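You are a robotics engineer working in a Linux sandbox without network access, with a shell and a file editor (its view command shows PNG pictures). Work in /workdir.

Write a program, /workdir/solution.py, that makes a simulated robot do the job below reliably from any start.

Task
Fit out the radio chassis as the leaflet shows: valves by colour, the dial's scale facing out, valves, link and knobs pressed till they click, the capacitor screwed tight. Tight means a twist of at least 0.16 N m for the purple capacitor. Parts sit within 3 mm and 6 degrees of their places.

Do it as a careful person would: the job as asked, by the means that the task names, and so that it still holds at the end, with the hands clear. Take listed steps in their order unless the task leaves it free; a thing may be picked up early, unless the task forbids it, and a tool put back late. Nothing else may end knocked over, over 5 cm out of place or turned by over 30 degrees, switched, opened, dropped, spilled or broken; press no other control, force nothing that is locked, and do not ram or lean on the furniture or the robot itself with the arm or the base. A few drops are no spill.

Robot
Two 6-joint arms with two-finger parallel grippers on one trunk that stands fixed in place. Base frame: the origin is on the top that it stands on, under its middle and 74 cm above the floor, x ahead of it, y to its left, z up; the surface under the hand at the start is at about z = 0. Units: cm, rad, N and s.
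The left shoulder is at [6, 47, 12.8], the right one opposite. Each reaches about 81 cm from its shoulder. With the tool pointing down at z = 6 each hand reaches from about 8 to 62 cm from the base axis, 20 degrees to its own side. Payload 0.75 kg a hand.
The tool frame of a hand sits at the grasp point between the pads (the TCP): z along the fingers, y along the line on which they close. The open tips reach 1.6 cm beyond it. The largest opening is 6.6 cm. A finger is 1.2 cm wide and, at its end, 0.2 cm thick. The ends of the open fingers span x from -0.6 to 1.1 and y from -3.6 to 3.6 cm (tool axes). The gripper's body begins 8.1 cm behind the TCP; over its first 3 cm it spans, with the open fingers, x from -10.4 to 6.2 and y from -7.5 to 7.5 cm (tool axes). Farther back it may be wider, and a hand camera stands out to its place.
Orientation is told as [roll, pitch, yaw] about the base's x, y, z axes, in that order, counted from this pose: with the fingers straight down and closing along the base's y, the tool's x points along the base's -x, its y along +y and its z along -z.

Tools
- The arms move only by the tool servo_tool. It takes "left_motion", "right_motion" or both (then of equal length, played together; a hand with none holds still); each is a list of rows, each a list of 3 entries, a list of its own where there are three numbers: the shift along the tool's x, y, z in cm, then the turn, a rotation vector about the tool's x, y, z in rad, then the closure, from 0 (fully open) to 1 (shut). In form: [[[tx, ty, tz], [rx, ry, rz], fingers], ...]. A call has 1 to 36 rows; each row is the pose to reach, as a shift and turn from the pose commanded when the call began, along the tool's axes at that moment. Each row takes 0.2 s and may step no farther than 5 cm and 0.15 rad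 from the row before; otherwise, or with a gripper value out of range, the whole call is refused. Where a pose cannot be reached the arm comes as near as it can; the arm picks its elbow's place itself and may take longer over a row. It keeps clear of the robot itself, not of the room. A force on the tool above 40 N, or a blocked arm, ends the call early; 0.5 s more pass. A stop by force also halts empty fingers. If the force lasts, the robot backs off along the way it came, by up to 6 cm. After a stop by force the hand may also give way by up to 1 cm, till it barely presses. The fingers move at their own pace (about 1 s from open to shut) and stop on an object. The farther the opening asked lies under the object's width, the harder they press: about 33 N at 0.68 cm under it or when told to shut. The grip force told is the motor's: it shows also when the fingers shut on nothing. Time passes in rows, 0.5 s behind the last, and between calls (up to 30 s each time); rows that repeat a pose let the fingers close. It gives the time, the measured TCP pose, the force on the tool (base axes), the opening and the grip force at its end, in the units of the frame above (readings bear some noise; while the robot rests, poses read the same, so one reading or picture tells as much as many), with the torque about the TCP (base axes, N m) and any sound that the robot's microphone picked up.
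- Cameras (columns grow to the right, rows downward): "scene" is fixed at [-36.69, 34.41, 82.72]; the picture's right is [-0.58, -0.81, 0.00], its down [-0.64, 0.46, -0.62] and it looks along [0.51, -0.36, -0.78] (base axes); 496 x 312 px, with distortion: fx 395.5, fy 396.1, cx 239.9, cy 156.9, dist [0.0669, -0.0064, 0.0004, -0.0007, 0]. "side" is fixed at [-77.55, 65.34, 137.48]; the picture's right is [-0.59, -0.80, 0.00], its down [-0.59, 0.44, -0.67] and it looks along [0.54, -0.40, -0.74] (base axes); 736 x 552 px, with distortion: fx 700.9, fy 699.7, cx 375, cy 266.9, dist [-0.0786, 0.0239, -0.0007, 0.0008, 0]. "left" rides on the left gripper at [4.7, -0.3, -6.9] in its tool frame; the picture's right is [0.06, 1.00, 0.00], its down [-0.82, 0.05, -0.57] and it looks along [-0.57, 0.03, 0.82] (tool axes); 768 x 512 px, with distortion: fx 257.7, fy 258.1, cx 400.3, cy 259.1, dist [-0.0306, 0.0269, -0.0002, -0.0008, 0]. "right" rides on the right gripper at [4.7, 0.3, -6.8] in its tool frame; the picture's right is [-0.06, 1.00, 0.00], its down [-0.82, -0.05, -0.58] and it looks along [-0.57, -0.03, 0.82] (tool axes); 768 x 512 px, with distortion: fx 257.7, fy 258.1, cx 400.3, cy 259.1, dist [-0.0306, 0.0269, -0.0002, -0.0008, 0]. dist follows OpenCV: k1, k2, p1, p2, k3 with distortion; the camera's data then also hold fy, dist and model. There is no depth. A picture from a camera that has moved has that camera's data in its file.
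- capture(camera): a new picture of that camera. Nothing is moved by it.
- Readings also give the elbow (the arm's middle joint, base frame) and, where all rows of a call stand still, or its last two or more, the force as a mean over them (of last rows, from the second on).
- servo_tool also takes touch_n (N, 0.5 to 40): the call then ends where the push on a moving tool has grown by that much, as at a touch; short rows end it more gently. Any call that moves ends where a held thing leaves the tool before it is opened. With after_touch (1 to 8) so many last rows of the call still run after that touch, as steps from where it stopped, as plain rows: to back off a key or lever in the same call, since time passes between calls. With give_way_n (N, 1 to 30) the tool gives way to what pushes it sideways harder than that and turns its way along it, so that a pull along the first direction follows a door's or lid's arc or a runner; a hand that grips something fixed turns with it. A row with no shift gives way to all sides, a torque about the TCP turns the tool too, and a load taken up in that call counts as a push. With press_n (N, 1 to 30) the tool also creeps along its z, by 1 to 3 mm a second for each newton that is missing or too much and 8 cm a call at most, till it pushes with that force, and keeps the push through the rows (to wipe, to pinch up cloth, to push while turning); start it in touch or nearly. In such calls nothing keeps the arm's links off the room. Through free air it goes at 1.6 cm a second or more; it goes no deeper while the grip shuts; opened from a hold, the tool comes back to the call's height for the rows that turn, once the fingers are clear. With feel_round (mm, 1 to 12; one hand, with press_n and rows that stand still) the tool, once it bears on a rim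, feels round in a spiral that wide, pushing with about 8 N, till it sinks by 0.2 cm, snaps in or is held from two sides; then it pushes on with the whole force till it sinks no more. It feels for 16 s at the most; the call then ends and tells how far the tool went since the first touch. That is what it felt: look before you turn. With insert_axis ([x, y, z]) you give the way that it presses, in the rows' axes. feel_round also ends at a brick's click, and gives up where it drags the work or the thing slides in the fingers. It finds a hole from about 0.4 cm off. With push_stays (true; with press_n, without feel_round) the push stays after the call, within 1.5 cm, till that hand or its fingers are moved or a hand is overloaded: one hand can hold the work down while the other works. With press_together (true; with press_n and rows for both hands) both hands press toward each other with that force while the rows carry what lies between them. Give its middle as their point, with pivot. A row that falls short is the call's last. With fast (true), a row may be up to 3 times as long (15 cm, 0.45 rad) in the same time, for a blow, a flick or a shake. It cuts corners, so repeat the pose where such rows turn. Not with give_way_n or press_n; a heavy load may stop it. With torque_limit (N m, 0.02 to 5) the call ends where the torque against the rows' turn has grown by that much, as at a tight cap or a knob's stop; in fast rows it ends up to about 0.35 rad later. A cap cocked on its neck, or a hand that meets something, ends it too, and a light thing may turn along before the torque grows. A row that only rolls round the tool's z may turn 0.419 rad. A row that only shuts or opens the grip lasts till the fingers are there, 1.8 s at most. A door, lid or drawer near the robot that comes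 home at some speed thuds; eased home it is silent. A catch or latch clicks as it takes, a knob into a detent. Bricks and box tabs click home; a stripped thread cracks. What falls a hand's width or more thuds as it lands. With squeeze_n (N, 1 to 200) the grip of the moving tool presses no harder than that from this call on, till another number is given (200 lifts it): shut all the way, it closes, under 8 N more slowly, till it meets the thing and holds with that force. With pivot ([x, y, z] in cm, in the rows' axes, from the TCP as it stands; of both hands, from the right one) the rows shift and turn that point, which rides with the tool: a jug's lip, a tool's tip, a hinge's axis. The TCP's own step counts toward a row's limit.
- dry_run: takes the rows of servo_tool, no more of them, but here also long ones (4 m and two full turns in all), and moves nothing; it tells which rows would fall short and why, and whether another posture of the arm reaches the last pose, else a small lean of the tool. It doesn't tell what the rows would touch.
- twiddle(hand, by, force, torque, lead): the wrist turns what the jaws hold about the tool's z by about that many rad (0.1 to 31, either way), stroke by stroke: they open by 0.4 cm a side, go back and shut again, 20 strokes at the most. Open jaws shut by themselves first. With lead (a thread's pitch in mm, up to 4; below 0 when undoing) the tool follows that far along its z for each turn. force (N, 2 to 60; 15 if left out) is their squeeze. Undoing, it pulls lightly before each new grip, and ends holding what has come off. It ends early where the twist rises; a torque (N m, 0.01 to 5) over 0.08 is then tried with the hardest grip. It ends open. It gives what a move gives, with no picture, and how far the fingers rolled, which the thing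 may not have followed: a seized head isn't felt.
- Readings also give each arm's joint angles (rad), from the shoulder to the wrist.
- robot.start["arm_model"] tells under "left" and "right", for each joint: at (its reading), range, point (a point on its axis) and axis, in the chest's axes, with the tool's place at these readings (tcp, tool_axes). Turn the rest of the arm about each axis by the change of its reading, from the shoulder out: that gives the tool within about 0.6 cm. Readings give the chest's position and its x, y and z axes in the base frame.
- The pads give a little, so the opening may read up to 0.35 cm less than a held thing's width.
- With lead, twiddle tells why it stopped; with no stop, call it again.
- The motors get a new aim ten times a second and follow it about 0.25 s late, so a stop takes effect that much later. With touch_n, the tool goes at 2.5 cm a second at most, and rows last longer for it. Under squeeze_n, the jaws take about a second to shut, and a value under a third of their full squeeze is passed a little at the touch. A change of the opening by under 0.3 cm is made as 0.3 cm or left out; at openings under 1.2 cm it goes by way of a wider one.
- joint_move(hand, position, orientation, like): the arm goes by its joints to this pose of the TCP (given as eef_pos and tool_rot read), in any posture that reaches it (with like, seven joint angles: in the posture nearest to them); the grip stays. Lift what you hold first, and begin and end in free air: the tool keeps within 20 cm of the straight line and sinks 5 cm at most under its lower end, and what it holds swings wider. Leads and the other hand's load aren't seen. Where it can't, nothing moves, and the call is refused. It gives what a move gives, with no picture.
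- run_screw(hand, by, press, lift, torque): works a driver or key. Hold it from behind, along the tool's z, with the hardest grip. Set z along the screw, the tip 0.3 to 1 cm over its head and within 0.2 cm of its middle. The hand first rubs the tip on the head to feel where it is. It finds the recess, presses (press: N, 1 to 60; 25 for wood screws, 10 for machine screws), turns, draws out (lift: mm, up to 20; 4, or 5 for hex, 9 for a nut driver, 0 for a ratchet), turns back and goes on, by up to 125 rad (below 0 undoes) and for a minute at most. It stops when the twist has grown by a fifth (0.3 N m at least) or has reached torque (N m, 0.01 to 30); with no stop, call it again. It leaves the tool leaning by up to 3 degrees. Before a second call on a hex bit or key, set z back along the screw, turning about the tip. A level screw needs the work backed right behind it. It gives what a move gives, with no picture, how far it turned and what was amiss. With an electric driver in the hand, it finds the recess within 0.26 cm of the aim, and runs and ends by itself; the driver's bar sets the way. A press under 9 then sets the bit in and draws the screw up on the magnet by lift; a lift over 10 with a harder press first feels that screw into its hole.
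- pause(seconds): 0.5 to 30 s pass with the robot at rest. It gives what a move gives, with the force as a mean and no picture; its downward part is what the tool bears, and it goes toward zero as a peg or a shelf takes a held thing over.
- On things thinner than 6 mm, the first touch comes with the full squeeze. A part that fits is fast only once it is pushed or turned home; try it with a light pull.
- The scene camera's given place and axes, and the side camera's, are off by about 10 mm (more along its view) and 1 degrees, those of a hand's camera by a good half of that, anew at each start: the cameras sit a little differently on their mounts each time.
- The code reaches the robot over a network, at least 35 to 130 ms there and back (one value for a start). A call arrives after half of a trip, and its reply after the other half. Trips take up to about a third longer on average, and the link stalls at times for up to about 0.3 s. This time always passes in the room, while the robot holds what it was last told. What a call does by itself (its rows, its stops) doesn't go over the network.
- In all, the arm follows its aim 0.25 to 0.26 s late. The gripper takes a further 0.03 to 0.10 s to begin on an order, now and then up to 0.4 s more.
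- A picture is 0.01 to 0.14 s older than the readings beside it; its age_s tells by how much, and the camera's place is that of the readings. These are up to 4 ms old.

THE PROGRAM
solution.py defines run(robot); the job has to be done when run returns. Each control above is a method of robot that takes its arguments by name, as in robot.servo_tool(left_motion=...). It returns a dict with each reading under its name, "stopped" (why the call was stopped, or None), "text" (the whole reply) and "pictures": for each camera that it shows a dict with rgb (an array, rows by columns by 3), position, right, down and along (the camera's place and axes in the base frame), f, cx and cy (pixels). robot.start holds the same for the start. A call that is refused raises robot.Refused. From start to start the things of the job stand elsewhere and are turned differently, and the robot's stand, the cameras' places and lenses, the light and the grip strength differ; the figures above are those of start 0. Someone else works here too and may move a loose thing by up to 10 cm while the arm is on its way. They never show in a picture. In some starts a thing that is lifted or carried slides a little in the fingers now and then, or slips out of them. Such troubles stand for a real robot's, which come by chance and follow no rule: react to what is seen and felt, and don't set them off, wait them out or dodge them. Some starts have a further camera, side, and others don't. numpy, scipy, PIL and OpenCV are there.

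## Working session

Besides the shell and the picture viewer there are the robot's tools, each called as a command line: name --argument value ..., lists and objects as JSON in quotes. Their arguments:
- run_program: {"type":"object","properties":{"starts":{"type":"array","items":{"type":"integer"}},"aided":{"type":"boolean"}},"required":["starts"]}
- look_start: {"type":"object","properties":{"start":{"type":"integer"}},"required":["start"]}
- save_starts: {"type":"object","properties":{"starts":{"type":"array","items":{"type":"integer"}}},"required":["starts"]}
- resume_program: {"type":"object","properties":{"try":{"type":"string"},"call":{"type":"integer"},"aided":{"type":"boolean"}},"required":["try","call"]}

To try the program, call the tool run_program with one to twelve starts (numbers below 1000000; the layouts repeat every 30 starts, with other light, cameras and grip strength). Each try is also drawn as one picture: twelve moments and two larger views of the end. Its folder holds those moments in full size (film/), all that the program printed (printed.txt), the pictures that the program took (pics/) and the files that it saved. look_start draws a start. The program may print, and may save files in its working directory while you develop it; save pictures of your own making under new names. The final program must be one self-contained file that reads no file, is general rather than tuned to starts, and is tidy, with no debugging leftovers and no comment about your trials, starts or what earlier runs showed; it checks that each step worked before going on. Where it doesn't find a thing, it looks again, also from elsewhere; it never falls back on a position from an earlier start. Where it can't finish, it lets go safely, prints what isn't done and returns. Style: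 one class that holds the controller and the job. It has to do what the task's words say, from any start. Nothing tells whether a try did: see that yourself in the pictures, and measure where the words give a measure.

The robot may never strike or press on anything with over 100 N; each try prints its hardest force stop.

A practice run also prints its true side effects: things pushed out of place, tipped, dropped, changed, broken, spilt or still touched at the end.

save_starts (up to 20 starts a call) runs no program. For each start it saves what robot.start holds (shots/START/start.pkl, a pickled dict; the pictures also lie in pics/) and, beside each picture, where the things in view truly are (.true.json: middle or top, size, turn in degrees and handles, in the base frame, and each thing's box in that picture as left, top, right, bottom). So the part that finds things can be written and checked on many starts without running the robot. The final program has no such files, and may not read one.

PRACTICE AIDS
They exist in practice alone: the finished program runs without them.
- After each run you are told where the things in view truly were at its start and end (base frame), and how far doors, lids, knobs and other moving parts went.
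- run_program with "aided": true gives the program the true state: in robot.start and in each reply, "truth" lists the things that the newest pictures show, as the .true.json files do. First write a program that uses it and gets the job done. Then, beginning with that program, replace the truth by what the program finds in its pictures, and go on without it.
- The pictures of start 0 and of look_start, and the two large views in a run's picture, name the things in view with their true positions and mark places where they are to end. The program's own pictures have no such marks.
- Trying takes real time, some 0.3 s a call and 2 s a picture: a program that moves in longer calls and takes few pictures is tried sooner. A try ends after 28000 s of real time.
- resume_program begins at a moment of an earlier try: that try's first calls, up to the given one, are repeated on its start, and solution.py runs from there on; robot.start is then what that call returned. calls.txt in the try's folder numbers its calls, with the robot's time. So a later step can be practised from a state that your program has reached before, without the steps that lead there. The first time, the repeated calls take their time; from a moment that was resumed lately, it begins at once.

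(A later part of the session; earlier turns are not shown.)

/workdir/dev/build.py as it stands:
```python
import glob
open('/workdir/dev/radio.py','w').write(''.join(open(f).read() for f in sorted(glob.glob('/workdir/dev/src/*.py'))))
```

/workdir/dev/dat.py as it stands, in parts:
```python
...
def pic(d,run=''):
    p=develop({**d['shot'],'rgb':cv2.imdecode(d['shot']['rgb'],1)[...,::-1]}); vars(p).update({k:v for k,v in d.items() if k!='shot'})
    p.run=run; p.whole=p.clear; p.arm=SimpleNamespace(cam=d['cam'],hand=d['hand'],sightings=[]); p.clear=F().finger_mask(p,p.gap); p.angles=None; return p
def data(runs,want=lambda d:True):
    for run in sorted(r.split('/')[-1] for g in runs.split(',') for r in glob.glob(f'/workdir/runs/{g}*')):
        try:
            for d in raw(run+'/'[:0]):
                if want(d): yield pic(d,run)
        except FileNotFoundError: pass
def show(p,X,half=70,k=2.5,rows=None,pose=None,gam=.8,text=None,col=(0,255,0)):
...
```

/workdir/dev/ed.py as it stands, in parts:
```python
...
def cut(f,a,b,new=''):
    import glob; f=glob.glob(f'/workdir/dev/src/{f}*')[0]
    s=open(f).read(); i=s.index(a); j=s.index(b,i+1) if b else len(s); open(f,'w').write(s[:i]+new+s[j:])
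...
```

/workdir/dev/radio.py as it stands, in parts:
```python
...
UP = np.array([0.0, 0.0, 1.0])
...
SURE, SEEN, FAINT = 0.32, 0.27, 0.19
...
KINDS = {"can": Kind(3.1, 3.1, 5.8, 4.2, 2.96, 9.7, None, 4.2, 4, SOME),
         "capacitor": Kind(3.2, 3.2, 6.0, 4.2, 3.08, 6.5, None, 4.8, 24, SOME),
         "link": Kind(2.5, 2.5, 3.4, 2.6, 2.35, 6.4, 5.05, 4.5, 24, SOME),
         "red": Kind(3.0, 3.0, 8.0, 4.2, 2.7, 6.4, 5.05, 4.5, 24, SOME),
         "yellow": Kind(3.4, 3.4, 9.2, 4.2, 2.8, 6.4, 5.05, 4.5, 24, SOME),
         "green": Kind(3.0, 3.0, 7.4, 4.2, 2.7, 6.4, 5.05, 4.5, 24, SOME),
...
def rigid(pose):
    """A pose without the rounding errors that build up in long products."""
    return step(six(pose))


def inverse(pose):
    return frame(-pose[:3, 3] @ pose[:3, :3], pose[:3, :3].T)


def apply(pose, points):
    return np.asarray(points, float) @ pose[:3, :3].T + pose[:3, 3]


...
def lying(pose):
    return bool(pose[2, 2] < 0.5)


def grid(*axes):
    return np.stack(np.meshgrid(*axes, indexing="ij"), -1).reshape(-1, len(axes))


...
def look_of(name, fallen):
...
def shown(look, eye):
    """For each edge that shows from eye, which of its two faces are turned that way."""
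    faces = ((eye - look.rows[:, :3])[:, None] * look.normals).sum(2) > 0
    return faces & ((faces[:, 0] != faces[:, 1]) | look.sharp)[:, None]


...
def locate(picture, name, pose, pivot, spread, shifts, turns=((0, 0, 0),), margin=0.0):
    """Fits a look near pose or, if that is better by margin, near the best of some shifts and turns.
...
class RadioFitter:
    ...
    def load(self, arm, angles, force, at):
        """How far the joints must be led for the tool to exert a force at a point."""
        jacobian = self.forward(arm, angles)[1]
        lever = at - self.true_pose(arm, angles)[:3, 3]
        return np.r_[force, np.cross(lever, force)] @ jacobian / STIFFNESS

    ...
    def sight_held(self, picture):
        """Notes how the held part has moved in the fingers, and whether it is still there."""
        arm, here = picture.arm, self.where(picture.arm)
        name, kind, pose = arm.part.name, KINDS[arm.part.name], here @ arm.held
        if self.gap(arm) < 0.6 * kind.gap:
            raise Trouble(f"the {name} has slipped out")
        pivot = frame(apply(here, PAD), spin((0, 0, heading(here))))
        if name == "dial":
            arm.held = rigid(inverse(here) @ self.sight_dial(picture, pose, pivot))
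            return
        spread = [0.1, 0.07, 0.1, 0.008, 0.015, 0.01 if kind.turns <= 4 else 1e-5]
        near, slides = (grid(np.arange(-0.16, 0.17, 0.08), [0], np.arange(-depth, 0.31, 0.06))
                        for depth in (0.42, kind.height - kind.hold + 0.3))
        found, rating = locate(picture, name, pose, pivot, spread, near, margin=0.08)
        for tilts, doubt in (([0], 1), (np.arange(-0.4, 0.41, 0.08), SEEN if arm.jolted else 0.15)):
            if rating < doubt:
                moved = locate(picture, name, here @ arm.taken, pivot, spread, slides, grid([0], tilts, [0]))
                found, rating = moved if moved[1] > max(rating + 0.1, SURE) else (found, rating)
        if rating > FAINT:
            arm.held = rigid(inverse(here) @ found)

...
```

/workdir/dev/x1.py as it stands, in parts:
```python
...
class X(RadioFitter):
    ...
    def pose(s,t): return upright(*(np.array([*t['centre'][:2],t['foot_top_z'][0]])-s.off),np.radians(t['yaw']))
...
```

```bash
cd /workdir && cat dev/aid.py && cat dev/summ.sh && grep -n -i "yellow" runs/028_start160/say.txt | head -60
```

```text
"""development harness: logs everything; the truth can stand in for perception"""
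import sys,time,traceback; sys.path.insert(0,'/workdir/dev')
from radio import *; import radio; from rec import say; import pickle
NAMES={'coil can':'can','capacitor':'capacitor','link':'link','shield':'shield','dial plate':'dial','knob':'knob',**{c+' radio':c for c in VALVES}}
def name_of(t): return next((v for k,v in NAMES.items() if k in t['name']),None)
def pose_of(t,y0): return upright(t['centre'][0]-19,t['centre'][1]-y0,t['foot_top_z'][0],np.radians(t['yaw']+90))
def yaw_of(T): return np.arctan2(-T[0,1],T[1,1])
def wrap(a,p): return (a+p/2)%p-p/2
class Log(RadioFitter):
    def __init__(s,robot):
        s.n=0; s.truth=robot.start.get('truth',[]); s.shot=None; s.t=0; super().__init__(robot)
    @property
    def y0(s): return round(-s.base[1,3]/5)*5
    def call(s,name,**k):
        rep=super().call(name,**k); s.n+=1; s.t=rep.get('time',s.t)
        if name=='capture': s.truth=rep.get('truth',[]); s.shot=rep['pictures'][k['camera']]
        elif name!='dry_run':
            if rep.get('stopped'): say('   STOP',s.n,rep['stopped'][:150])
            if s.verbose: say('      CALL',s.n,name,re.sub(r'\s+',' ',rep['text'])[:s.verbose])
            if rep.get('heard'): say('   HEARD',s.n,rep['heard'])
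        return rep
    def snap(s,arm):
        p=super().snap(arm); p.truth=s.truth; p.n=s.n; p.shot=s.shot; return p
    def keep(s,p,tag,**k):
        d=dict(tag=tag,n=p.n,shot={**p.shot,'rgb':cv2.imencode('.png',p.shot['rgb'][...,::-1])[1]},pose=p.pose,cam=s.camera(p.arm),gap=p.gap,hand=p.arm.hand,truth=p.truth,y0=s.y0,base=s.base,
               parts=[(q.name,q.pose,q.fitted) for q in s.parts],local=p.arm.local,held=p.arm.held if p.arm.part else None,holding=p.arm.part and p.arm.part.name,fixtures={k:tuple(f) for k,f in s.fixtures.items()},**k)
        with open('data.pkl','ab') as f: pickle.dump(d,f)
    def true(s,name,at,truth=None):
        c=[t for t in (s.truth if truth is None else truth) if name_of(t)==name]
        return min(c,key=lambda t:np.linalg.norm((pose_of(t,s.y0)-at)[:3,3])) if c else None
    def survey(s,arm,*a,**k):
        P=super().survey(arm,*a,**k)
        for p in P: s.keep(p,'survey')
        return P
    def choose(s,name,seat):
        t=time.process_time(); p=super().choose(name,seat)
        say(f"PLAN {name} {'' if p.final else 'relay '}{p.arm.hand} lean {np.arcsin(-p.grasp[2,0]):.2f} yaw {np.degrees(yaw_of(p.pick@p.grasp)):.0f}/{np.degrees(yaw_of(p.seat@p.grasp)):.0f} cost {p.cost:.1f} from",p.pick[:3,3],f'call {s.n} t {s.t:.0f} cpu {time.process_time()-t:.1f}/{time.process_time():.0f}'); return p
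    def refer(s,p):
        g=p.pose; ok=super().refer(p); T=s.where(p.arm)
        p.fit=ok; say('   refer',ok,'shift',(p.pose@inverse(g)@T-T)[:3,3],'rot',six(p.pose@inverse(g))[3:]*57); return ok
    def seat(s,arm,foot,*a):
        ok=super().seat(arm,foot,*a); say('   seat',ok,(s.where(arm)@arm.held-foot)[:3,3],'force',s.state[arm.hand+'_contact_force']); return ok
    def press(s,arm,foot,force):
        r=super().press(arm,foot,force); say('      press',force,(s.where(arm)@arm.held-foot)[:3,3],s.state[arm.hand+'_contact_force']); return r
    def screw(s,arm):
        s.twists=[]; super().screw(arm); say('   twists',s.twists[-22:])
    def command(s,arm,aims,**o):
        r=super().command(arm,aims,**o)
        if hasattr(s,'twists'): s.twists.append(r[arm.hand+'_moment'][2])
        return r
    def sink(s,arm,foot,h):
        ok=super().sink(arm,foot,h); say('      sink',ok,'to',round(h,2),'off',(s.where(arm)@arm.held-foot)[:2,3],'z',round(s.foot_height(arm),2)); return ok
    def slot_in(s,arm,foot,plan):
        ok=super().slot_in(arm,foot,plan); say('      slot',ok,(s.where(arm)@arm.held-foot)[:3,3],s.state[arm.hand+'_contact_force']); return ok
    def sight_dial(s,p,pose,pivot):
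        real=radio.locate
        def spy(v,name,g,*a):
            q,r=real(v,name,g,*a)
            if v is not p: s.keep(v,'watch',name='dial',guess=g,pivot=pivot)
            t=s.true('dial',q); C=t and np.array([*(np.array(t['centre'][:2])-(19,s.y0)),np.mean(t['foot_top_z'])])-apply(q,2.75*UP)
            say('      own' if v is p else '      watch',f'{r:.2f}','shift',(q-g)[:3,3],'tilt',np.degrees(np.arcsin(q[2,1])).round(1),'true-est',C,t and t['tilt']); return q,r
        radio.locate=spy
        try: return super().sight_dial(p,pose,pivot)
        finally: radio.locate=real
    def fit(s,name,place):
        for a in s.arms.values(): a.picture.shot=None
        if s.skip: s.skip-=1; return
        A={h:{k:v for k,v in vars(a).items() if k not in('picture','sightings')} for h,a in s.arms.items()}
        with open('state.pkl','ab') as f: pickle.dump((s.n,s.step,dict(arms=A,base=s.base,parts=s.parts,fixtures={k:tuple(f) for k,f in s.fixtures.items()})),f)
        say('STEP',s.step,name,'call',s.n); s.step+=1
        if s.step<=s.last: super().fit(name,place)
    skip=step=verbose=0; last=99; resume=None
    def get_ready(s):
        if not s.resume: return super().get_ready()
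        with open(f'/workdir/runs/{s.resume[0]}/state.pkl','rb') as f:
            while True:
                n,step,d=pickle.load(f)
                if n>=s.resume[1]: break
        s.n=n; s.skip=s.step=step; s.base=d['base']; s.parts=d['parts']; s.fixtures={k:Solid(*x) for k,x in d['fixtures'].items()}
        for h,a in d['arms'].items(): a.setdefault('jolted',False); a.setdefault('post','parked' if a.get('parked') else None); s.arms[h]=SimpleNamespace(**a,sightings=[])
        for a in s.arms.values(): s.snap(a)
    def new_arm(s,hand): return None if s.resume else super().new_arm(hand)
    def let_go(s,plan):
        a=plan.arm; say('TROUBLE',s.n,repr(sys.exc_info()[1]),'gap',s.gap(a),'off pick',(s.where(a)-plan.pick@plan.grasp)[:3,3],'joints',s.joints(a),'lead',a.lead*100,'force',s.state[a.hand+'_contact_force']); super().let_go(plan)
    def work(s):
        try: super().work()
        except Exception: say(traceback.format_exc()); raise
        say('END t',s.t,'calls',s.n,'cpu',time.process_time(),'fitted',sum(p.fitted for p in s.parts))
    def diff(s,name,pose,truth=None,T=None):
        t=s.true(name,pose,truth)
        if t is None: return ''
        if lying(pose) or t['tilt']>45: return f"true-est mid {np.array(t['centre'])-(19,s.y0,0)-apply(pose,KINDS[name].height/2*UP)} top {np.degrees(np.arctan2(pose[1,2],pose[0,2])):.0f} est tilt {np.degrees(np.arccos(pose[2,2])):.0f} true yaw {t['yaw']} tilt {t['tilt']}"
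        q=pose_of(t,s.y0); d=(q-pose)[:3,3]; k=KINDS[name]
        return f"true-est {d if T is None else d@T[:3,:3]}"+(f" dyaw {np.degrees(wrap(yaw_of(q)-yaw_of(pose),2*np.pi/k.turns)):.1f}" if k.turns<5 else '')+f" tilt {t['tilt']}"
    def take_stock(s,pictures,*a,**k):
        old=list(s.parts); t=time.process_time(); super().take_stock(pictures,*a,**k); T=[t for p in pictures for t in p.truth]
        for p in s.parts:
            if not any(p is q for q in old): say('   found',p.name,p.pose[:3,3],s.diff(p.name,p.pose,T))
        say('STOCK missing',[n for n in SIGNS if s.missing(n)],list(s.fixtures),'cpu',round(time.process_time()-t,1))
    def take(s,plan):
        real=radio.relocate
        def spy(p,name,pose,reach):
            q,r=real(p,name,pose,reach); s.keep(p,'close' if reach>1 else 'low',name=name,guess=pose)
            say('   look',p.n,reach,f'{r:.2f}','shift',(q-pose)[:3,3],s.diff(name,q)); return q,r
        radio.relocate=spy
        try: super().take(plan)
        finally: radio.relocate=real
    def sight_held(s,p):
        arm=p.arm; T=s.where(arm); now=T@arm.held; over=hasattr(p,'fit'); name=arm.part.name
        s.keep(p,'over' if over else 'held',name=name,guess=now); super().sight_held(p); new=T@arm.held
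        say('   held',p.n,'over' if over else 'free',f'{rate(p,name,new)[0]:.2f}','shift',(new-now)[:3,3],'lean',np.degrees(six(T@arm.held@inverse(T@arm.taken))[3:]@T[:3,:3]).round(1),s.diff(name,new),'gap',s.gap(arm))
    def is_home(s,arm,part):
        g=part.pose; ok=super().is_home(arm,part); p=arm.picture; s.keep(p,'home',name=part.name,guess=g)
        say('   HOME',part.name,ok,f'{rate(p,part.name,part.pose)[0]:.2f}',(part.pose-g)[:3,3],s.diff(part.name,g)); return ok
    def look_around(s,name,plan,count):
        say('LOOK',name,count,repr(sys.exc_info()[1])); super().look_around(name,plan,count)
    def examine(s,part):
        g=part.pose; real=radio.relocate
        def spy(p,name,pose,reach):
            q,r=real(p,name,pose,reach); say('      end',p.n,f'{r:.2f}',s.diff(name,q)); return q,r
        radio.relocate=spy
        try: super().examine(part)
        finally: radio.relocate=real
        say('   EXAMINED',part.name,'flipped' if part.pose is not g else 'kept','top',np.degrees(np.arctan2(part.pose[1,2],part.pose[0,2])).round())
for d in /workdir/runs/$1_*; do echo "== $(basename $d) $(tail -1 $d/say.txt | cut -c1-80) fails: $(grep -c 'seat False\|slot False' $d/say.txt)"; awk '/^STEP/{s=$3} /seat False|slot False/{c[s]++} /TROUBLE|Traceback|refer False/{print "   "s": "substr($0,1,90)} END{for(k in c) printf "   %s:%d",k,c[k]; print ""}' $d/say.txt; done
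11:   found yellow [10.67 38.09  0.9 ] true-est [0.23 0.21 0.  ] tilt 0
95:STEP 4 yellow call 262
96:PLAN yellow left lean 0.28 yaw -120/-60 cost 1.3 from [10.67 38.09  0.9 ] call 264 t 435 cpu 0.7/52
138:TROUBLE 327 Trouble('the yellow has slipped out') gap 0.0 off pick [-10.25 -32.34   6.18] joints [ 1.26  0.11  1.83 -0.06  0.92  0.28] lead [-0.08 -0.41  0.06  0.35  0.02 -0.3 ] force [0.4, -0.1, -3.8]
139:LOOK yellow 0 Trouble('the yellow has slipped out')
140:STOCK missing ['yellow'] ['leaflet', 'dial block', 'valve block'] cpu 0.1
141:STOCK missing ['yellow'] ['leaflet', 'dial block', 'valve block'] cpu 0.1
142:LOOK yellow 1 Trouble('no yellow is in sight')
143:STOCK missing ['yellow'] ['leaflet', 'dial block', 'valve block'] cpu 0.1
144:STOCK missing ['yellow'] ['leaflet', 'dial block', 'valve block'] cpu 0.1
145:LOOK yellow 2 Trouble('no yellow is in sight')
146:STOCK missing ['yellow'] ['leaflet', 'dial block', 'valve block'] cpu 0.1
147:STOCK missing ['yellow'] ['leaflet', 'dial block', 'valve block'] cpu 0.1
148:LOOK yellow 3 Trouble('no yellow is in sight')
149:STOCK missing ['yellow'] ['leaflet', 'dial block', 'valve block'] cpu 0.1
150:STOCK missing ['yellow'] ['leaflet', 'dial block', 'valve block'] cpu 0.1
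151:LOOK yellow 4 Trouble('no yellow is in sight')
152:STOCK missing ['yellow'] ['leaflet', 'dial block', 'valve block'] cpu 0.1
153:STOCK missing ['yellow'] ['leaflet', 'dial block', 'valve block'] cpu 0.1
154:LOOK yellow 5 Trouble('no yellow is in sight')
155:STOCK missing ['yellow'] ['leaflet', 'dial block', 'valve block'] cpu 0.1
156:STOCK missing ['yellow'] ['leaflet', 'dial block', 'valve block'] cpu 0.1
157:LOOK yellow 6 Trouble('no yellow is in sight')
158:STOCK missing ['yellow'] ['leaflet', 'dial block', 'valve block'] cpu 0.1
159:STOCK missing ['yellow'] ['leaflet', 'dial block', 'valve block'] cpu 0.1
160:LOOK yellow 7 Trouble('no yellow is in sight')
161:STOCK missing ['yellow'] ['leaflet', 'dial block', 'valve block'] cpu 0.0
162:STOCK missing ['yellow'] ['leaflet', 'dial block', 'valve block'] cpu 0.1
163:LOOK yellow 8 Trouble('no yellow is in sight')
164:STOCK missing ['yellow'] ['leaflet', 'dial block', 'valve block'] cpu 0.1
165:STOCK missing ['yellow'] ['leaflet', 'dial block', 'valve block'] cpu 0.1
166:LOOK yellow 9 Trouble('no yellow is in sight')
167:STOCK missing ['yellow'] ['leaflet', 'dial block', 'valve block'] cpu 0.1
168:STOCK missing ['yellow'] ['leaflet', 'dial block', 'valve block'] cpu 0.1
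```

```bash
cd /workdir && sed -n 270,330p runs/028_start160/calls.txt | cut -c1-260; ls runs | tail -30
```

```text
270 447.5 s servo_tool
271 447.6 s capture
272 448.9 s servo_tool
273 450.5 s servo_tool
274 452.1 s servo_tool
275 452.2 s capture
276 457.9 s servo_tool
277 458.0 s capture
278 458.9 s servo_tool
279 459.7 s servo_tool
280 460.5 s servo_tool
281 461.3 s servo_tool
282 461.4 s capture
283 462.9 s servo_tool
284 463.8 s servo_tool
285 463.8 s capture
286 464.9 s servo_tool
287 465.7 s servo_tool
288 466.5 s servo_tool
289 467.7 s servo_tool
290 468.5 s servo_tool
291 468.6 s capture
292 470.1 s servo_tool
293 470.9 s servo_tool
294 471.7 s servo_tool
295 471.8 s capture
296 473.7 s servo_tool
297 474.7 s servo_tool
298 475.7 s servo_tool
299 476.7 s servo_tool
300 477.7 s servo_tool
301 478.7 s servo_tool
302 479.7 s servo_tool
303 480.6 s servo_tool
304 481.6 s servo_tool
305 482.8 s servo_tool
306 482.9 s capture
307 484.0 s servo_tool
308 484.8 s servo_tool
309 485.6 s servo_tool
310 486.4 s servo_tool
311 486.5 s capture
312 487.5 s servo_tool
313 488.3 s servo_tool
314 489.1 s servo_tool
315 490.0 s servo_tool
316 490.1 s capture
317 491.2 s servo_tool
318 492.4 s servo_tool
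319 493.6 s servo_tool
320 494.6 s servo_tool
321 495.6 s servo_tool
322 496.6 s servo_tool
323 497.6 s servo_tool
324 498.3 s servo_tool
325 499.3 s servo_tool
326 501.5 s servo_tool
327 501.6 s capture
328 503.3 s servo_tool
329 504.9 s servo_tool
330 509.9 s servo_tool
025_start3
025_start5
025_start7
025_start9
026_start106
026_start107
026_start108
026_start109
026_start111
026_start113
026_start115
026_start117
026_start118
026_start120
026_start123
026_start127
027_start113
027_start127
028_start113
028_start127
028_start130
028_start133
028_start139
028_start143
028_start146
028_start149
028_start153
028_start157
028_start160
028_start164
```

```bash
cd /workdir && sed -n 95,139p runs/028_start160/say.txt | cut -c1-230; cat > dev/v160.py <<'E'
from dat import *
O=[]
for p in data('028_start160',lambda d:d.get('name')=='yellow' and d['tag'] in('held','over')):
    here=p.pose@inverse(p.cam); T=here@p.held; look=look_of('yellow',False); rows=look.rows[shown(look,(inverse(T)@p.pose)[:3,3]).any(1)]
    O.append(show(p,apply(here,(0,0,0)),150,1.2,rows,T,text=f'{p.n} gap {p.gap}'))
cv2.imwrite('/tmp/v.png',np.vstack([np.hstack((O+[O[0]*0]*4)[i:i+4]) for i in range(0,len(O),4)]))
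E
cd dev && OMP_NUM_THREADS=1 python v160.py
```

```text
STEP 4 yellow call 262
PLAN yellow left lean 0.28 yaw -120/-60 cost 1.3 from [10.67 38.09  0.9 ] call 264 t 435 cpu 0.7/52
   look 267 1.2 0.46 shift [0.41 0.47 0.05] true-est [-0.18 -0.26 -0.05] tilt 0
   look 269 1.2 0.43 shift [-0.02  0.01 -0.03] true-est [-0.16 -0.27 -0.02] tilt 0
   look 271 0.45 0.49 shift [-0.07 -0.11 -0.11] true-est [-0.08 -0.16  0.09] tilt 0
   held 275 free 0.38 shift [ 0.06 -0.05  0.04] lean [-0.1 -0.3  0. ] true-est [-0.02 -0.23  0.05] tilt 1 gap 2.81
   refer True shift [-0.08  0.03 -0.04] rot [-0.18  0.24 -0.  ]
   held 277 over 0.48 shift [-0.05  0.12  0.19] lean [ 0.2  0.6 -0.1] true-est [ 0.02 -0.03  0.04] tilt 1 gap 2.74
   refer True shift [-0.03  0.03 -0.01] rot [-0.13 -0.1   0.01]
   held 282 over -0.02 shift [0. 0. 0.] lean [ 0.2  0.6 -0.1] true-est [-1.05  1.88 -0.95] tilt 8 gap 2.27
   refer True shift [ 0.01 -0.01 -0.01] rot [-0.01 -0.02  0.  ]
   held 285 over -0.00 shift [0. 0. 0.] lean [ 0.2  0.6 -0.1] true-est [-1.05  1.89 -0.9 ] tilt 7 gap 2.27
      sink False to 5.05 off [ 0.21 -0.33] z 6.32
   seat False [ 0.21 -0.33  1.82] force [1.0, -0.6, 12.2]
   refer True shift [-0.02 -0.03  0.01] rot [0.15 0.04 0.04]
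   held 291 over -0.01 shift [0. 0. 0.] lean [ 0.2  0.6 -0.1] true-est [-1.11  2.05 -0.8 ] tilt 5 gap 2.23
   refer True shift [0.05 0.02 0.02] rot [-0.06  0.08  0.06]
   held 295 over -0.01 shift [0. 0. 0.] lean [ 0.2  0.6 -0.1] true-est [-1.12  2.01 -0.87] tilt 5 gap 2.23
      sink True to 5.05 off [ 0.01 -0.11] z 5.15
      press 8 [ 0.04 -0.13  0.65] [1.6, -5.0, 13.4]
      press 13 [ 0.02 -0.08  0.64] [0.8, -2.1, 18.0]
      press 17 [-0.02 -0.01  0.63] [0.5, -1.0, 23.4]
      press 21 [-0.02 -0.    0.63] [1.0, -0.2, 28.2]
      press 25 [-0.02  0.01  0.62] [0.2, -1.1, 30.6]
      press 29 [-0.03 -0.    0.62] [1.4, -0.8, 36.6]
      press 4 [-0.05  0.02  0.62] [0.4, -1.6, 10.8]
   seat False [-0.05  0.02  0.62] force [0.4, -1.6, 10.8]
   refer True shift [ 0.01 -0.01 -0.01] rot [ 0.02 -0.03 -0.08]
   held 306 over -0.01 shift [0. 0. 0.] lean [ 0.2  0.6 -0.1] true-est [-1.15  2.   -0.8 ] tilt 6 gap 2.2
   refer True shift [-0.03 -0.01 -0.01] rot [0.12 0.08 0.05]
   held 311 over -0.01 shift [0. 0. 0.] lean [ 0.2  0.6 -0.1] true-est [-1.12  2.01 -0.86] tilt 6 gap 2.2
   refer True shift [-0.01 -0.01  0.02] rot [-0.07 -0.01 -0.  ]
   held 316 over -0.00 shift [0. 0. 0.] lean [ 0.2  0.6 -0.1] true-est [-1.12  2.   -0.83] tilt 6 gap 2.18
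      sink True to 5.05 off [-0.09  0.  ] z 5.13
      press 8 [-0.04 -0.12  0.64] [1.4, -2.6, 14.4]
      press 13 [-0.04 -0.11  0.64] [1.2, -1.7, 19.5]
      press 17 [-0.04 -0.09  0.64] [0.6, -2.2, 23.1]
      press 21 [-0.04 -0.07  0.63] [0.3, -0.5, 27.7]
   STOP 324 stopped in row 2 (left hand): the held thing left the tool; the commanded pose is now the measured one
      press 25 [-0.65  1.61 -2.1 ] [0.4, -0.5, 2.0]
      press 4 [-0.12  0.12 -1.96] [0.8, -0.4, 3.2]
   seat False [-0.12  0.12 -1.96] force [0.8, -0.4, 3.2]
   refer True shift [-0.   -0.    0.01] rot [-0.02 -0.02 -0.06]
TROUBLE 327 Trouble('the yellow has slipped out') gap 0.0 off pick [-10.25 -32.34   6.18] joints [ 1.26  0.11  1.83 -0.06  0.92  0.28] lead [-0.08 -0.41  0.06  0.35  0.02 -0.3 ] force [0.4, -0.1, -3.8]
LOOK yellow 0 Trouble('the yellow has slipped out')
```

View /tmp/v.png

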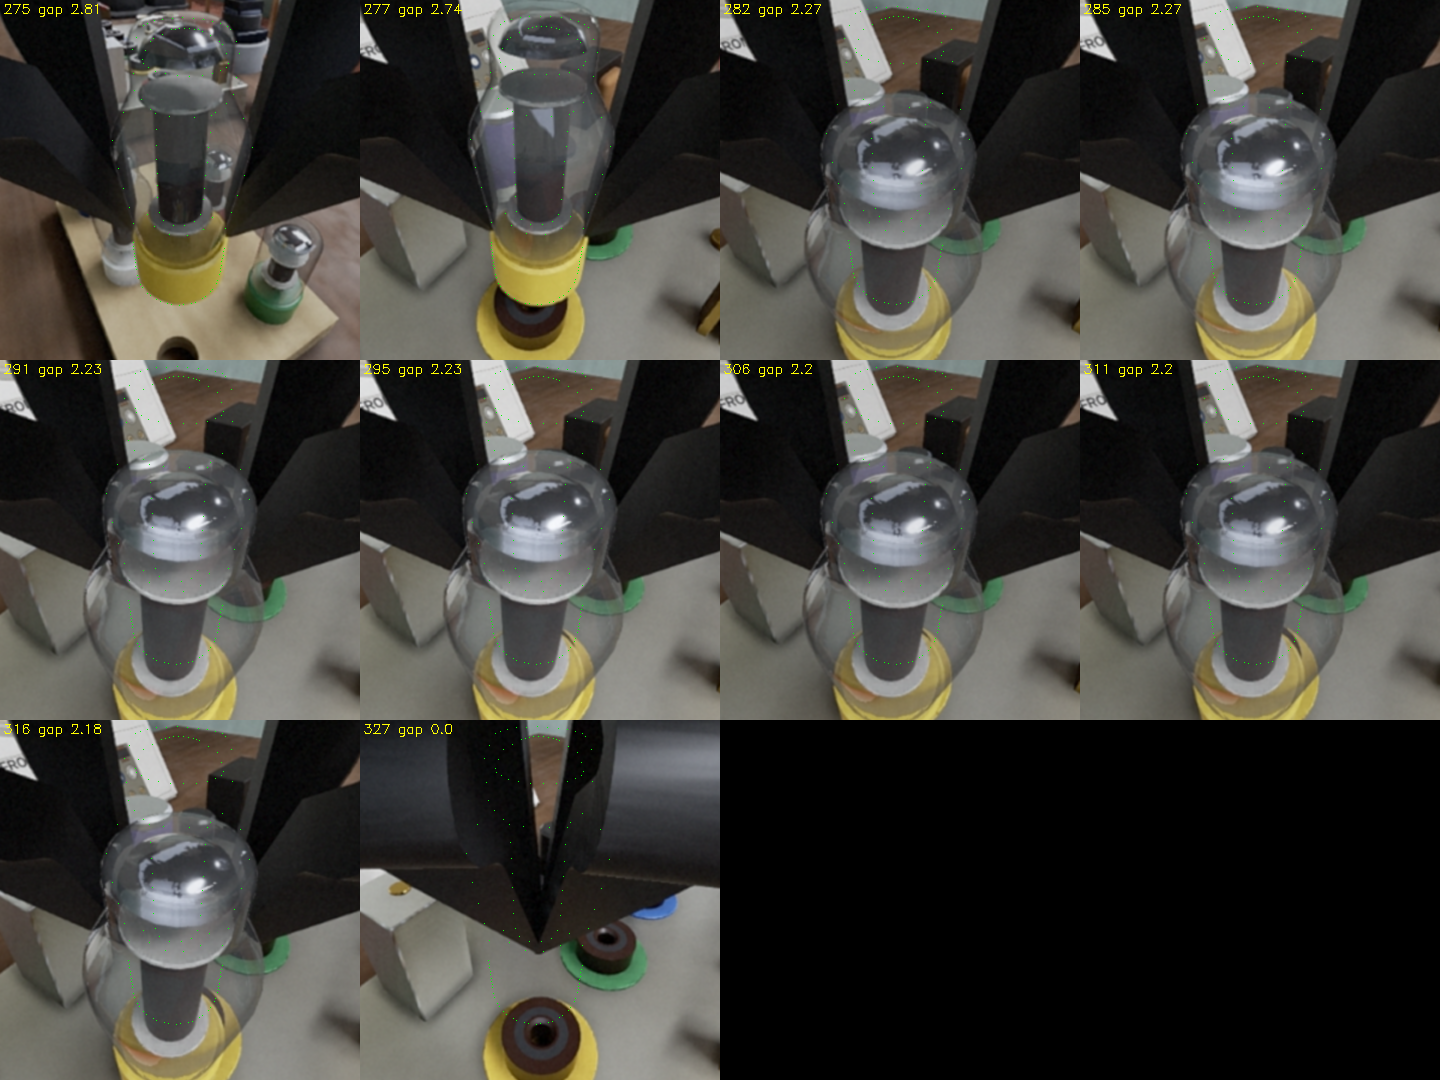

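```bash
cd /workdir && ls runs/*/say.txt | wc -l; ls -d runs/* | wc -l; grep -H "left the tool\|slipped out" runs/*/say.txt | grep -v LOOK | cut -c1-170; echo; grep -H "Stopped" runs/*/printed.txt | cut -c1-140 | tail -30
```

```text
94
125
runs/015_start13/say.txt:   STOP 156 stopped in row 1 (right hand): the held thing left the tool; the commanded pose is now the measured one
runs/015_start13/say.txt:TROUBLE 156 Trouble('stopped in row 1 (right hand): the held thing left the tool; the commanded pose is now the measured one') gap 0.0
runs/020_start82/say.txt:   STOP 153 stopped in row 3 (right hand): the held thing left the tool; the commanded pose is now the measured one
runs/020_start82/say.txt:TROUBLE 153 Trouble('stopped in row 3 (right hand): the held thing left the tool; the commanded pose is now the measured one') gap 0.0
runs/022_start4/say.txt:   STOP 64 stopped in row 2 (right hand): the held thing left the tool; the commanded pose is now the measured one
runs/022_start4/say.txt:TROUBLE 64 Trouble('stopped in row 2 (right hand): the held thing left the tool; the commanded pose is now the measured one') gap 0.0 off pick [-0
runs/024_start11/say.txt:   STOP 153 stopped in row 23 (left hand): the held thing left the tool; the commanded pose is now the measured one
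runs/024_start11/say.txt:TROUBLE 153 Trouble('stopped in row 23 (left hand): the held thing left the tool; the commanded pose is now the measured one') gap 0.0 off pick [
runs/025_start10/say.txt:   STOP 60 stopped in row 5 (right hand): the held thing left the tool; the commanded pose is now the measured one
runs/025_start10/say.txt:TROUBLE 60 Trouble('stopped in row 5 (right hand): the held thing left the tool; the commanded pose is now the measured one') gap 0.0 off pick [ 
runs/025_start10/say.txt:   STOP 841 stopped in row 8 (right hand): the held thing left the tool; the commanded pose is now the measured one
runs/025_start10/say.txt:TROUBLE 841 Trouble('stopped in row 8 (right hand): the held thing left the tool; the commanded pose is now the measured one') gap 0.0 off pick [
runs/025_start14/say.txt:   STOP 57 stopped in row 3 (right hand): the held thing left the tool; the commanded pose is now the measured one
runs/025_start14/say.txt:TROUBLE 57 Trouble('stopped in row 3 (right hand): the held thing left the tool; the commanded pose is now the measured one') gap 0.0 off pick [0
runs/028_start153/say.txt:   STOP 340 stopped in row 6 (left hand): the held thing left the tool; the commanded pose is now the measured one
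runs/028_start153/say.txt:TROUBLE 340 Trouble('stopped in row 6 (left hand): the held thing left the tool; the commanded pose is now the measured one') gap 0.0 off pick [
runs/028_start160/say.txt:   STOP 324 stopped in row 2 (left hand): the held thing left the tool; the commanded pose is now the measured one
runs/028_start160/say.txt:TROUBLE 327 Trouble('the yellow has slipped out') gap 0.0 off pick [-10.25 -32.34   6.18] joints [ 1.26  0.11  1.83 -0.06  0.92  0.28] lead [-0.

runs/014_start2/printed.txt:Stopped: no dial is in sight. Not fitted: dial, knob, knob, knob.
runs/014_start3/printed.txt:Stopped: moved. Not fitted: capacitor, link, white, blue, green, yellow, red, shield, dial, knob, knob, knob.
runs/015_start13/printed.txt:Stopped: no capacitor is in sight. Not fitted: capacitor, link, white, blue, green, yellow, red, shield, dial, 
runs/015_start19/printed.txt:Stopped: the knob is not in the fingers. Not fitted: knob.
runs/016_start41/printed.txt:Stopped: no hand can bring the white to its place. Not fitted: white, blue, green, yellow, red, shield, dial, k
runs/017_start62/printed.txt:Stopped: the dial is not in the fingers. Not fitted: dial, knob, knob, knob.
runs/018_start33/printed.txt:Stopped: the knob does not go in. Not fitted: knob, knob, knob.
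runs/018_start50/printed.txt:Stopped: the dial is not where it was. Not fitted: dial, knob, knob, knob.
runs/018_start59/printed.txt:Stopped: no hand can bring the capacitor to its place. Not fitted: capacitor, link, yellow, green, red, white, 
runs/020_start82/printed.txt:Stopped: no capacitor is in sight. Not fitted: capacitor, link, yellow, green, red, white, blue, shield, dial, 
runs/025_start14/printed.txt:Stopped: the way is out of reach. Not fitted: can, can, capacitor, link, yellow, green, red, white, blue, shiel
runs/027_start113/printed.txt:Stopped: no green is in sight. Not fitted: green, red, white, blue, shield, dial, knob, knob, knob.
runs/028_start160/printed.txt:Stopped: no yellow is in sight. Not fitted: yellow, green, red, white, blue, shield, dial, knob, knob, knob.
```

```bash
cd /workdir/dev && OMP_NUM_THREADS=1 timeout 550 python hs.py | cut -c1-220
```

```text
3319 979
{'name': 'square coil can', 'centre': [26.9, -25.3, 7.8], 'size': [3.1, 3.1, 5.8], 'yaw': -101.0, 'tilt': 0, 'foot_top_z': [4.8, 10.7]}
(('015_start13', 155), 'capacitor') 1 155:[-2.3  4.1 -5.7]t72
(('015_start19', 156), 'capacitor') 4 156:[ 0.   0.  -1.1]t0 158:[-0.  -0.2 -1. ]t0 163:[-0.  -0.1 -1. ]t0 168:[-0.1 -0.1 -0.9]t0
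(('016_start44', 538), 'knob') 12 557:[0.2 0.1 0.5]t22 562:[0.2 0.1 0.5]t21 577:[0.2 0.1 0.5]t22 580:[0.2 0.1 0.5]t21
(('018_start19', 121), 'can') 1 133:[ 0.  -0.1 -0.8]t1
(('024_start10', 123), 'capacitor') 1 123:[ 0.2  0.  -1. ]t1
(('024_start11', 110), 'capacitor') 1 110:[-0.  -0.1 -1.2]t1
(('025_start0', 654), 'shield') 2 656:[ 0.   0.2 -0.4]t178 661:[-0.1  0.1 -0.3]t179
(('025_start0', 684), 'shield') 3 684:[-0.   0.1 -0. ]t179 686:[0.  0.  0.1]t179 690:[-0.   0.   0.1]t179
(('025_start1', 729), 'shield') 2 733:[-0.  -0.2  0.2]t179 736:[-0.1 -0.2  0.2]t171
(('025_start1', 757), 'shield') 3 757:[-0.1 -0.2 -0. ]t180 759:[-0.  -0.   0.2]t180 761:[ 0.1 -0.1  0.1]t180
(('025_start10', 182), 'can') 2 184:[-0.  -0.  -0.9]t0 194:[-0.1  0.2 -0.9]t0
(('025_start2', 851), 'knob') 7 871:[ 0.1 -0.  -0.1]t9 879:[ 0.1  0.  -0.1]t9 884:[ 0.  -0.  -0.2]t9 896:[ 0.   0.  -0.1]t9
(('025_start5', 660), 'shield') 2 662:[-0.1 -0.1  0.3]t178 667:[-0.1 -0.1  0.3]t178
(('025_start5', 686), 'shield') 3 686:[ 0.   0.1 -0.2]t180 688:[ 0.  -0.1  0. ]t180 693:[-0.1 -0.   0. ]t180
(('025_start9', 332), 'can') 4 334:[-0.1  0.1 -1. ]t3 337:[-0.1  0.2 -0.9]t3 342:[-0.   0.1 -0.9]t1 347:[-0.   0.1 -0.9]t1
(('025_start9', 414), 'capacitor') 3 414:[-0.   0.  -1.5]t1 416:[-0.  -0.  -1.4]t1 421:[-0.  -0.1 -1.4]t1
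(('025_start9', 708), 'shield') 2 710:[-1.8 -0.   0.2]t3 713:[-1.7 -0.1  0.2]t4
(('027_start113', 592), 'green') 21 595:[ 0.1  0.1 -1.6]t1 600:[ 0.1 -0.  -2.8]t3 605:[ 0.  -0.  -2.9]t2 610:[ 0.   0.  -2.9]t2
(('027_start113', 774), 'green') 24 774:[ 0.6  0.3 -0. ]t17 777:[-0.  -0.8 -0. ]t17 782:[ 0.  -0.7  0.3]t35 796:[-0.  -0.7  0.3]t35
(('028_start133', 605), 'knob') 2 617:[0.1 0.1 0. ]t10 620:[ 0. -0.  0.]t10
(('028_start146', 615), 'knob') 1 615:[ 0.4 -0.5 -0.5]t0
(('028_start160', 275), 'yellow') 8 282:[-1.1  2.  -0.5]t8 285:[-1.1  2.1 -0.5]t7 291:[-1.1  2.2 -0.5]t5 295:[-1.2  2.1 -0.5]t5
```

```bash
cd /workdir/dev && cat ed.py && cat > /tmp/e1.py <<'E'
import sys; sys.path.insert(0,'/workdir/dev')
from ed import *
cut('8find','        near, slides = (grid','        if rating > FAINT:\n            arm.held = rigid(inverse(here) @ found)','''        fall, ahead = kind.height - kind.hold + 0.3, np.arange(-0.16, 0.17, 0.08)
        near, slides = (grid(ahead, [0], np.arange(-depth, 0.31, 0.06)) for depth in (0.42, fall))
        anywhere = grid(np.arange(-2.6, 2.61, 0.1), [0], np.arange(-fall, 0.51, 0.1))
        found, rating = locate(picture, name, pose, pivot, spread, near, margin=0.08)
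        for shifts, steps, doubt in ((slides, 0, 1), (slides, 5, SEEN if arm.jolted else 0.15), (anywhere, 2, 0.15)):
            if rating < doubt:
                tilts = grid([0], np.arange(-steps, steps + 1) * 0.08, [0])
                moved = locate(picture, name, here @ arm.taken, pivot, spread, shifts, tilts)
                found, rating = moved if moved[1] > max(rating + 0.1, SURE) else (found, rating)
''')
E
python /tmp/e1.py && grep -n "def sight_held" -A28 radio.py
```

```text
import subprocess
def sub(f,a,b,n=1):
    import glob; f=glob.glob(f'/workdir/dev/src/{f}*')[0]
    s=open(f).read(); assert s.count(a)>=1,(f,a); assert n==0 or s.count(a)==n,(s.count(a),a); open(f,'w').write(s.replace(a,b))
def cut(f,a,b,new=''):
    import glob; f=glob.glob(f'/workdir/dev/src/{f}*')[0]
    s=open(f).read(); i=s.index(a); j=s.index(b,i+1) if b else len(s); open(f,'w').write(s[:i]+new+s[j:])
import atexit; atexit.register(lambda:subprocess.run(['python','/workdir/dev/build.py']))
1225:    def sight_held(self, picture):
1226-        """Notes how the held part has moved in the fingers, and whether it is still there."""
1227-        arm, here = picture.arm, self.where(picture.arm)
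1228-        name, kind, pose = arm.part.name, KINDS[arm.part.name], here @ arm.held
1229-        if self.gap(arm) < 0.6 * kind.gap:
1230-            raise Trouble(f"the {name} has slipped out")
1231-        pivot = frame(apply(here, PAD), spin((0, 0, heading(here))))
1232-        if name == "dial":
1233-            arm.held = rigid(inverse(here) @ self.sight_dial(picture, pose, pivot))
1234-            return
1235-        spread = [0.1, 0.07, 0.1, 0.008, 0.015, 0.01 if kind.turns <= 4 else 1e-5]
1236-        fall, ahead = kind.height - kind.hold + 0.3, np.arange(-0.16, 0.17, 0.08)
1237-        near, slides = (grid(ahead, [0], np.arange(-depth, 0.31, 0.06)) for depth in (0.42, fall))
1238-        anywhere = grid(np.arange(-2.6, 2.61, 0.1), [0], np.arange(-fall, 0.51, 0.1))
1239-        found, rating = locate(picture, name, pose, pivot, spread, near, margin=0.08)
1240-        for shifts, steps, doubt in ((slides, 0, 1), (slides, 5, SEEN if arm.jolted else 0.15), (anywhere, 2, 0.15)):
1241-            if rating < doubt:
1242-                tilts = grid([0], np.arange(-steps, steps + 1) * 0.08, [0])
1243-                moved = locate(picture, name, here @ arm.taken, pivot, spread, shifts, tilts)
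1244-                found, rating = moved if moved[1] > max(rating + 0.1, SURE) else (found, rating)
1245-        if rating > FAINT:
1246-            arm.held = rigid(inverse(here) @ found)
1247-
1248-    def sight_dial(self, picture, pose, pivot):
1249-        """The held dial's pose: within its plane as the watching hand sees it, and across as its own hand does."""
1250-        watcher = self.other(picture.arm)
1251-        if watcher.post == "watching":
1252-            view = self.snap(watcher)
1253-            self.refer(view)
```

```bash
cd /workdir/dev && cat > hs5.py <<'E'
from dat import *
from multiprocessing import Pool
import time
cv2.setNumThreads(1)
D=pickle.load(open('/tmp/held.pkl','rb'))
class G(F):
    def where(s,arm): return arm.here
    def gap(s,arm): return arm.gap
def f(i):
    d=D[i]; p=pic(d); name=d['name']; k=KINDS[name]; here=rigid(p.pose@inverse(d['cam']))
    if lying(here@d['taken']) or d['true']['tilt']>60: return None
    vars(p.arm).update(here=here,gap=9,part=SimpleNamespace(name=name),held=rigid(d['held']),taken=rigid(d['taken']),jolted=False)
    L=[]; real=radio.locate; mid=np.array(d['true']['centre'])-(19,d['y0'],0)
    def spy(*a,**kw):
        q,r=real(*a,**kw); L.append((round(float(r),2),round(float(np.linalg.norm(mid-apply(q,k.height/2*UP))),2))); return q,r
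    radio.locate=spy; t=time.process_time()
    G().sight_held(p); radio.locate=real; q=here@p.arm.held
    return d['run'],d['n'],name,round(float(np.linalg.norm(mid-apply(here@d['held'],k.height/2*UP))),2),round(float(np.linalg.norm(mid-apply(q,k.height/2*UP))),2),round(float(np.degrees(np.arccos(min(1,q[2,2]))))),d['true']['tilt'],L,round(time.process_time()-t,1)
if __name__=='__main__':
    with Pool(2) as P: R=[r for r in P.map(f,range(len(D)),20) if r]
    pickle.dump(R,open('/tmp/hs5.pkl','wb'))
    print(len(R),np.percentile([r[4] for r in R],[50,90,99]))
    for r in R:
        if len(r[7])>3 or r[4]>.7: print(*r)
E
OMP_NUM_THREADS=1 timeout 570 python hs5.py | cut -c1-200
```

```text
3049 [0.13 0.29 1.21]
015_start10 561 knob 0.21 0.48 1 0 [(0.08, 0.14), (0.1, 0.45), (0.23, 0.2), (0.54, 0.48)] 0.2
015_start10 563 knob 0.51 0.12 1 1 [(0.12, 0.44), (0.12, 0.44), (0.25, 0.28), (0.52, 0.12)] 0.2
015_start10 591 knob 0.14 0.49 1 0 [(0.11, 0.31), (0.06, 0.27), (0.25, 0.3), (0.5, 0.49)] 0.2
015_start10 593 knob 0.56 0.2 0 0 [(0.12, 0.3), (0.09, 1.31), (0.24, 0.41), (0.59, 0.2)] 0.2
015_start23 587 knob 0.11 0.59 9 0 [(0.11, 0.3), (0.12, 0.26), (0.26, 0.19), (0.54, 0.59)] 0.2
015_start23 589 knob 0.47 0.3 9 1 [(0.05, 0.44), (0.07, 0.65), (0.18, 0.45), (0.38, 0.3)] 0.2
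015_start3 277 link 0.15 2.24 10 1 [(0.14, 0.04), (0.18, 0.05), (0.16, 0.11), (0.41, 2.24)] 0.1
015_start8 254 white 0.61 0.61 0 1 [(0.13, 0.61), (0.18, 0.97), (0.26, 0.42), (0.23, 1.83)] 0.6
016_start44 595 knob 0.92 0.87 0 17 [(0.25, 0.87), (0.26, 0.5)] 0.0
016_start44 600 knob 0.87 0.84 0 16 [(0.22, 0.84), (0.23, 0.48)] 0.0
016_start44 615 knob 0.85 0.83 0 15 [(0.26, 0.83), (0.25, 0.49)] 0.0
016_start44 618 knob 0.87 0.84 0 15 [(0.28, 0.84), (0.23, 0.55)] 0.0
016_start44 629 knob 0.83 0.77 0 14 [(0.26, 0.77), (0.26, 0.53)] 0.0
016_start44 634 knob 0.83 0.82 0 14 [(0.23, 0.82), (0.25, 0.53)] 0.0
016_start44 648 knob 0.9 0.95 0 11 [(0.23, 0.95), (0.27, 0.53)] 0.0
016_start44 653 knob 0.95 0.97 0 11 [(0.24, 0.97), (0.26, 0.79)] 0.0
018_start53 317 link 0.1 0.1 0 4 [(0.1, 0.11), (0.17, 0.2), (0.17, 0.2), (0.29, 1.99)] 0.1
025_start10 715 shield 1.34 1.3 0 0 [(0.29, 1.3), (0.32, 1.28)] 0.0
027_start113 313 link 1.4 1.16 8 18 [(0.09, 1.4), (0.2, 0.05), (0.25, 0.44), (0.33, 1.16)] 0.1
027_start113 318 link 1.03 2.62 9 4 [(0.02, 1.01), (0.17, 0.06), (0.15, 0.06), (0.43, 2.62)] 0.1
027_start113 323 link 0.99 0.99 0 4 [(0.08, 1.0), (0.21, 0.08), (0.21, 0.08), (0.26, 2.65)] 0.1
027_start113 327 link 0.97 0.97 1 4 [(0.03, 1.0), (0.17, 0.11), (0.27, 0.06), (0.22, 2.66)] 0.1
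027_start113 330 link 1.06 2.62 14 3 [(0.02, 1.06), (0.16, 0.06), (0.29, 0.16), (0.43, 2.62)] 0.1
027_start113 332 link 2.05 2.05 0 3 [(0.09, 2.47), (0.28, 0.16), (0.26, 1.08), (0.26, 0.09)] 0.1
027_start113 340 link 1.99 2.78 4 1 [(0.05, 1.94), (0.19, 0.05), (0.19, 0.96), (0.37, 2.78)] 0.1
027_start113 345 link 1.99 1.99 0 0 [(0.05, 1.99), (0.26, 0.11), (0.3, 0.92), (0.25, 3.04)] 0.1
027_start113 350 link 2.32 2.32 0 23 [(0.03, 2.37), (0.25, 0.09), (0.29, 0.14), (0.29, 0.18)] 0.1
027_start113 366 link 2.25 2.25 0 17 [(0.09, 2.03), (0.23, 0.06), (0.3, 0.04), (0.27, 0.06)] 0.1
027_start113 389 link 1.75 1.75 0 4 [(0.09, 1.47), (0.21, 1.34), (0.21, 1.34), (0.26, 1.57)] 0.1
027_start113 394 link 1.75 1.75 0 5 [(0.12, 1.48), (0.18, 1.36), (0.12, 1.35), (0.2, 1.19)] 0.1
027_start113 404 link 1.72 1.72 0 0 [(-0.04, 1.72), (0.19, 1.11), (0.19, 1.15), (0.21, 1.39)] 0.1
027_start113 409 link 1.73 1.73 0 0 [(0.1, 1.39), (0.17, 1.04), (0.17, 1.04), (0.2, 1.05)] 0.1
027_start113 425 link 1.63 1.63 1 2 [(-0.01, 1.6), (0.19, 0.42), (0.16, 0.79), (0.25, 0.36)] 0.1
027_start113 649 green 0.9 0.9 1 4 [(0.25, 0.9), (0.34, 0.23)] 0.0
027_start113 661 green 1.02 0.85 1 3 [(0.23, 0.85), (0.3, 0.1)] 0.0
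027_start113 668 green 1.11 1.11 1 8 [(0.19, 1.09), (0.21, 0.64)] 0.0
027_start113 676 green 1.22 1.17 1 2 [(0.27, 1.17), (0.36, 0.31)] 0.0
027_start113 689 green 1.58 1.55 0 6 [(0.13, 1.54), (0.12, 0.9), (0.18, 0.63), (0.15, 2.0)] 0.5
027_start113 698 green 1.18 0.5 3 8 [(0.14, 1.04), (0.19, 0.76), (0.3, 0.5), (0.37, 0.5)] 0.4
027_start113 774 green 0.72 0.72 0 17 [(0.16, 0.75), (0.17, 0.73)] 0.0
027_start113 777 green 0.82 0.82 0 17 [(0.15, 0.82), (0.22, 0.77)] 0.0
027_start113 782 green 1.01 3.76 22 35 [(0.09, 1.21), (0.07, 0.79), (0.11, 3.27), (0.36, 3.76)] 0.3
027_start113 796 green 1.05 1.05 0 35 [(0.06, 1.04), (0.09, 0.76), (0.14, 2.98), (0.29, 3.88)] 0.4
027_start113 801 green 1.06 3.66 27 36 [(0.01, 1.03), (0.16, 0.75), (0.13, 3.24), (0.35, 3.66)] 0.4
027_start113 813 green 1.17 1.17 1 50 [(0.04, 1.15), (0.21, 1.34), (0.15, 3.53), (0.19, 2.49)] 0.4
027_start113 818 green 1.22 1.22 1 52 [(0.03, 1.22), (0.06, 4.2), (0.12, 4.05), (0.09, 3.31)] 0.4
027_start113 823 green 1.15 1.15 0 51 [(0.04, 1.18), (0.17, 2.29), (0.09, 4.08), (0.13, 2.87)] 0.4
027_start113 830 green 1.19 1.19 1 51 [(0.05, 1.22), (0.11, 2.89), (0.1, 3.93), (0.11, 2.98)] 0.4
027_start113 833 green 1.42 1.46 0 28 [(0.19, 1.46), (0.13, 1.25)] 0.0
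027_start113 838 green 1.82 1.82 0 37 [(0.1, 1.82), (0.19, 1.39), (0.24, 0.94), (0.19, 2.49)] 0.4
027_start113 846 green 1.82 1.82 0 37 [(0.15, 1.82), (0.2, 1.36)] 0.0
027_start113 851 green 1.82 1.82 0 37 [(0.1, 1.8), (0.21, 2.22), (0.28, 0.96), (0.14, 2.43)] 0.4
027_start113 856 green 1.81 1.81 0 37 [(0.1, 1.81), (0.18, 2.69), (0.19, 1.12), (0.17, 2.3)] 0.4
027_start113 860 green 1.49 1.49 0 32 [(0.15, 1.49), (0.19, 1.72), (0.23, 0.69), (0.08, 2.14)] 0.3
027_start113 867 green 1.47 1.49 1 33 [(0.22, 1.49), (0.11, 2.82)] 0.0
027_start113 870 green 1.57 1.57 0 34 [(0.17, 1.58), (0.14, 2.55)] 0.0
027_start113 872 green 2.07 2.07 0 44 [(0.1, 2.08), (0.11, 3.07), (0.22, 0.97), (0.19, 2.71)] 0.4
027_start113 876 green 2.69 2.69 0 57 [(0.12, 2.75), (0.17, 1.22), (0.18, 2.09), (0.2, 3.98)] 0.4
028_start143 314 link 0.04 1.84 5 0 [(0.12, 0.05), (0.16, 0.27), (0.2, 0.3), (0.33, 1.84)] 0.1
028_start146 615 knob 0.83 0.79 1 0 [(0.52, 0.79), (0.52, 0.79)] 0.0
028_start153 281 link 0.13 0.13 0 1 [(0.1, 0.15), (0.14, 0.11), (0.19, 0.38), (0.27, 1.27)] 0.1
028_start160 282 yellow 2.36 2.36 0 8 [(0.01, 2.32), (0.1, 5.07), (0.24, 5.0), (0.28, 0.2)] 0.8
028_start160 285 yellow 2.36 2.36 0 7 [(0.01, 2.4), (0.09, 5.07), (0.25, 5.07), (0.27, 0.28)] 0.8
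028_start160 291 yellow 2.48 0.05 5 5 [(0.07, 2.23), (0.08, 5.41), (0.16, 5.27), (0.49, 0.05)] 0.8
028_start160 295 yellow 2.48 0.1 5 5 [(-0.0, 2.53), (0.08, 5.21), (0.18, 5.25), (0.49, 0.1)] 0.8
028_start160 306 yellow 2.47 0.04 5 6 [(-0.01, 2.41), (0.08, 5.13), (0.16, 5.32), (0.51, 0.04)] 0.8
028_start160 311 yellow 2.54 0.09 5 6 [(-0.0, 2.59), (0.07, 5.36), (0.14, 4.96), (0.48, 0.09)] 0.8
028_start160 316 yellow 2.49 0.06 5 6 [(0.0, 2.55), (0.08, 5.19), (0.16, 5.21), (0.48, 0.06)] 0.8
```

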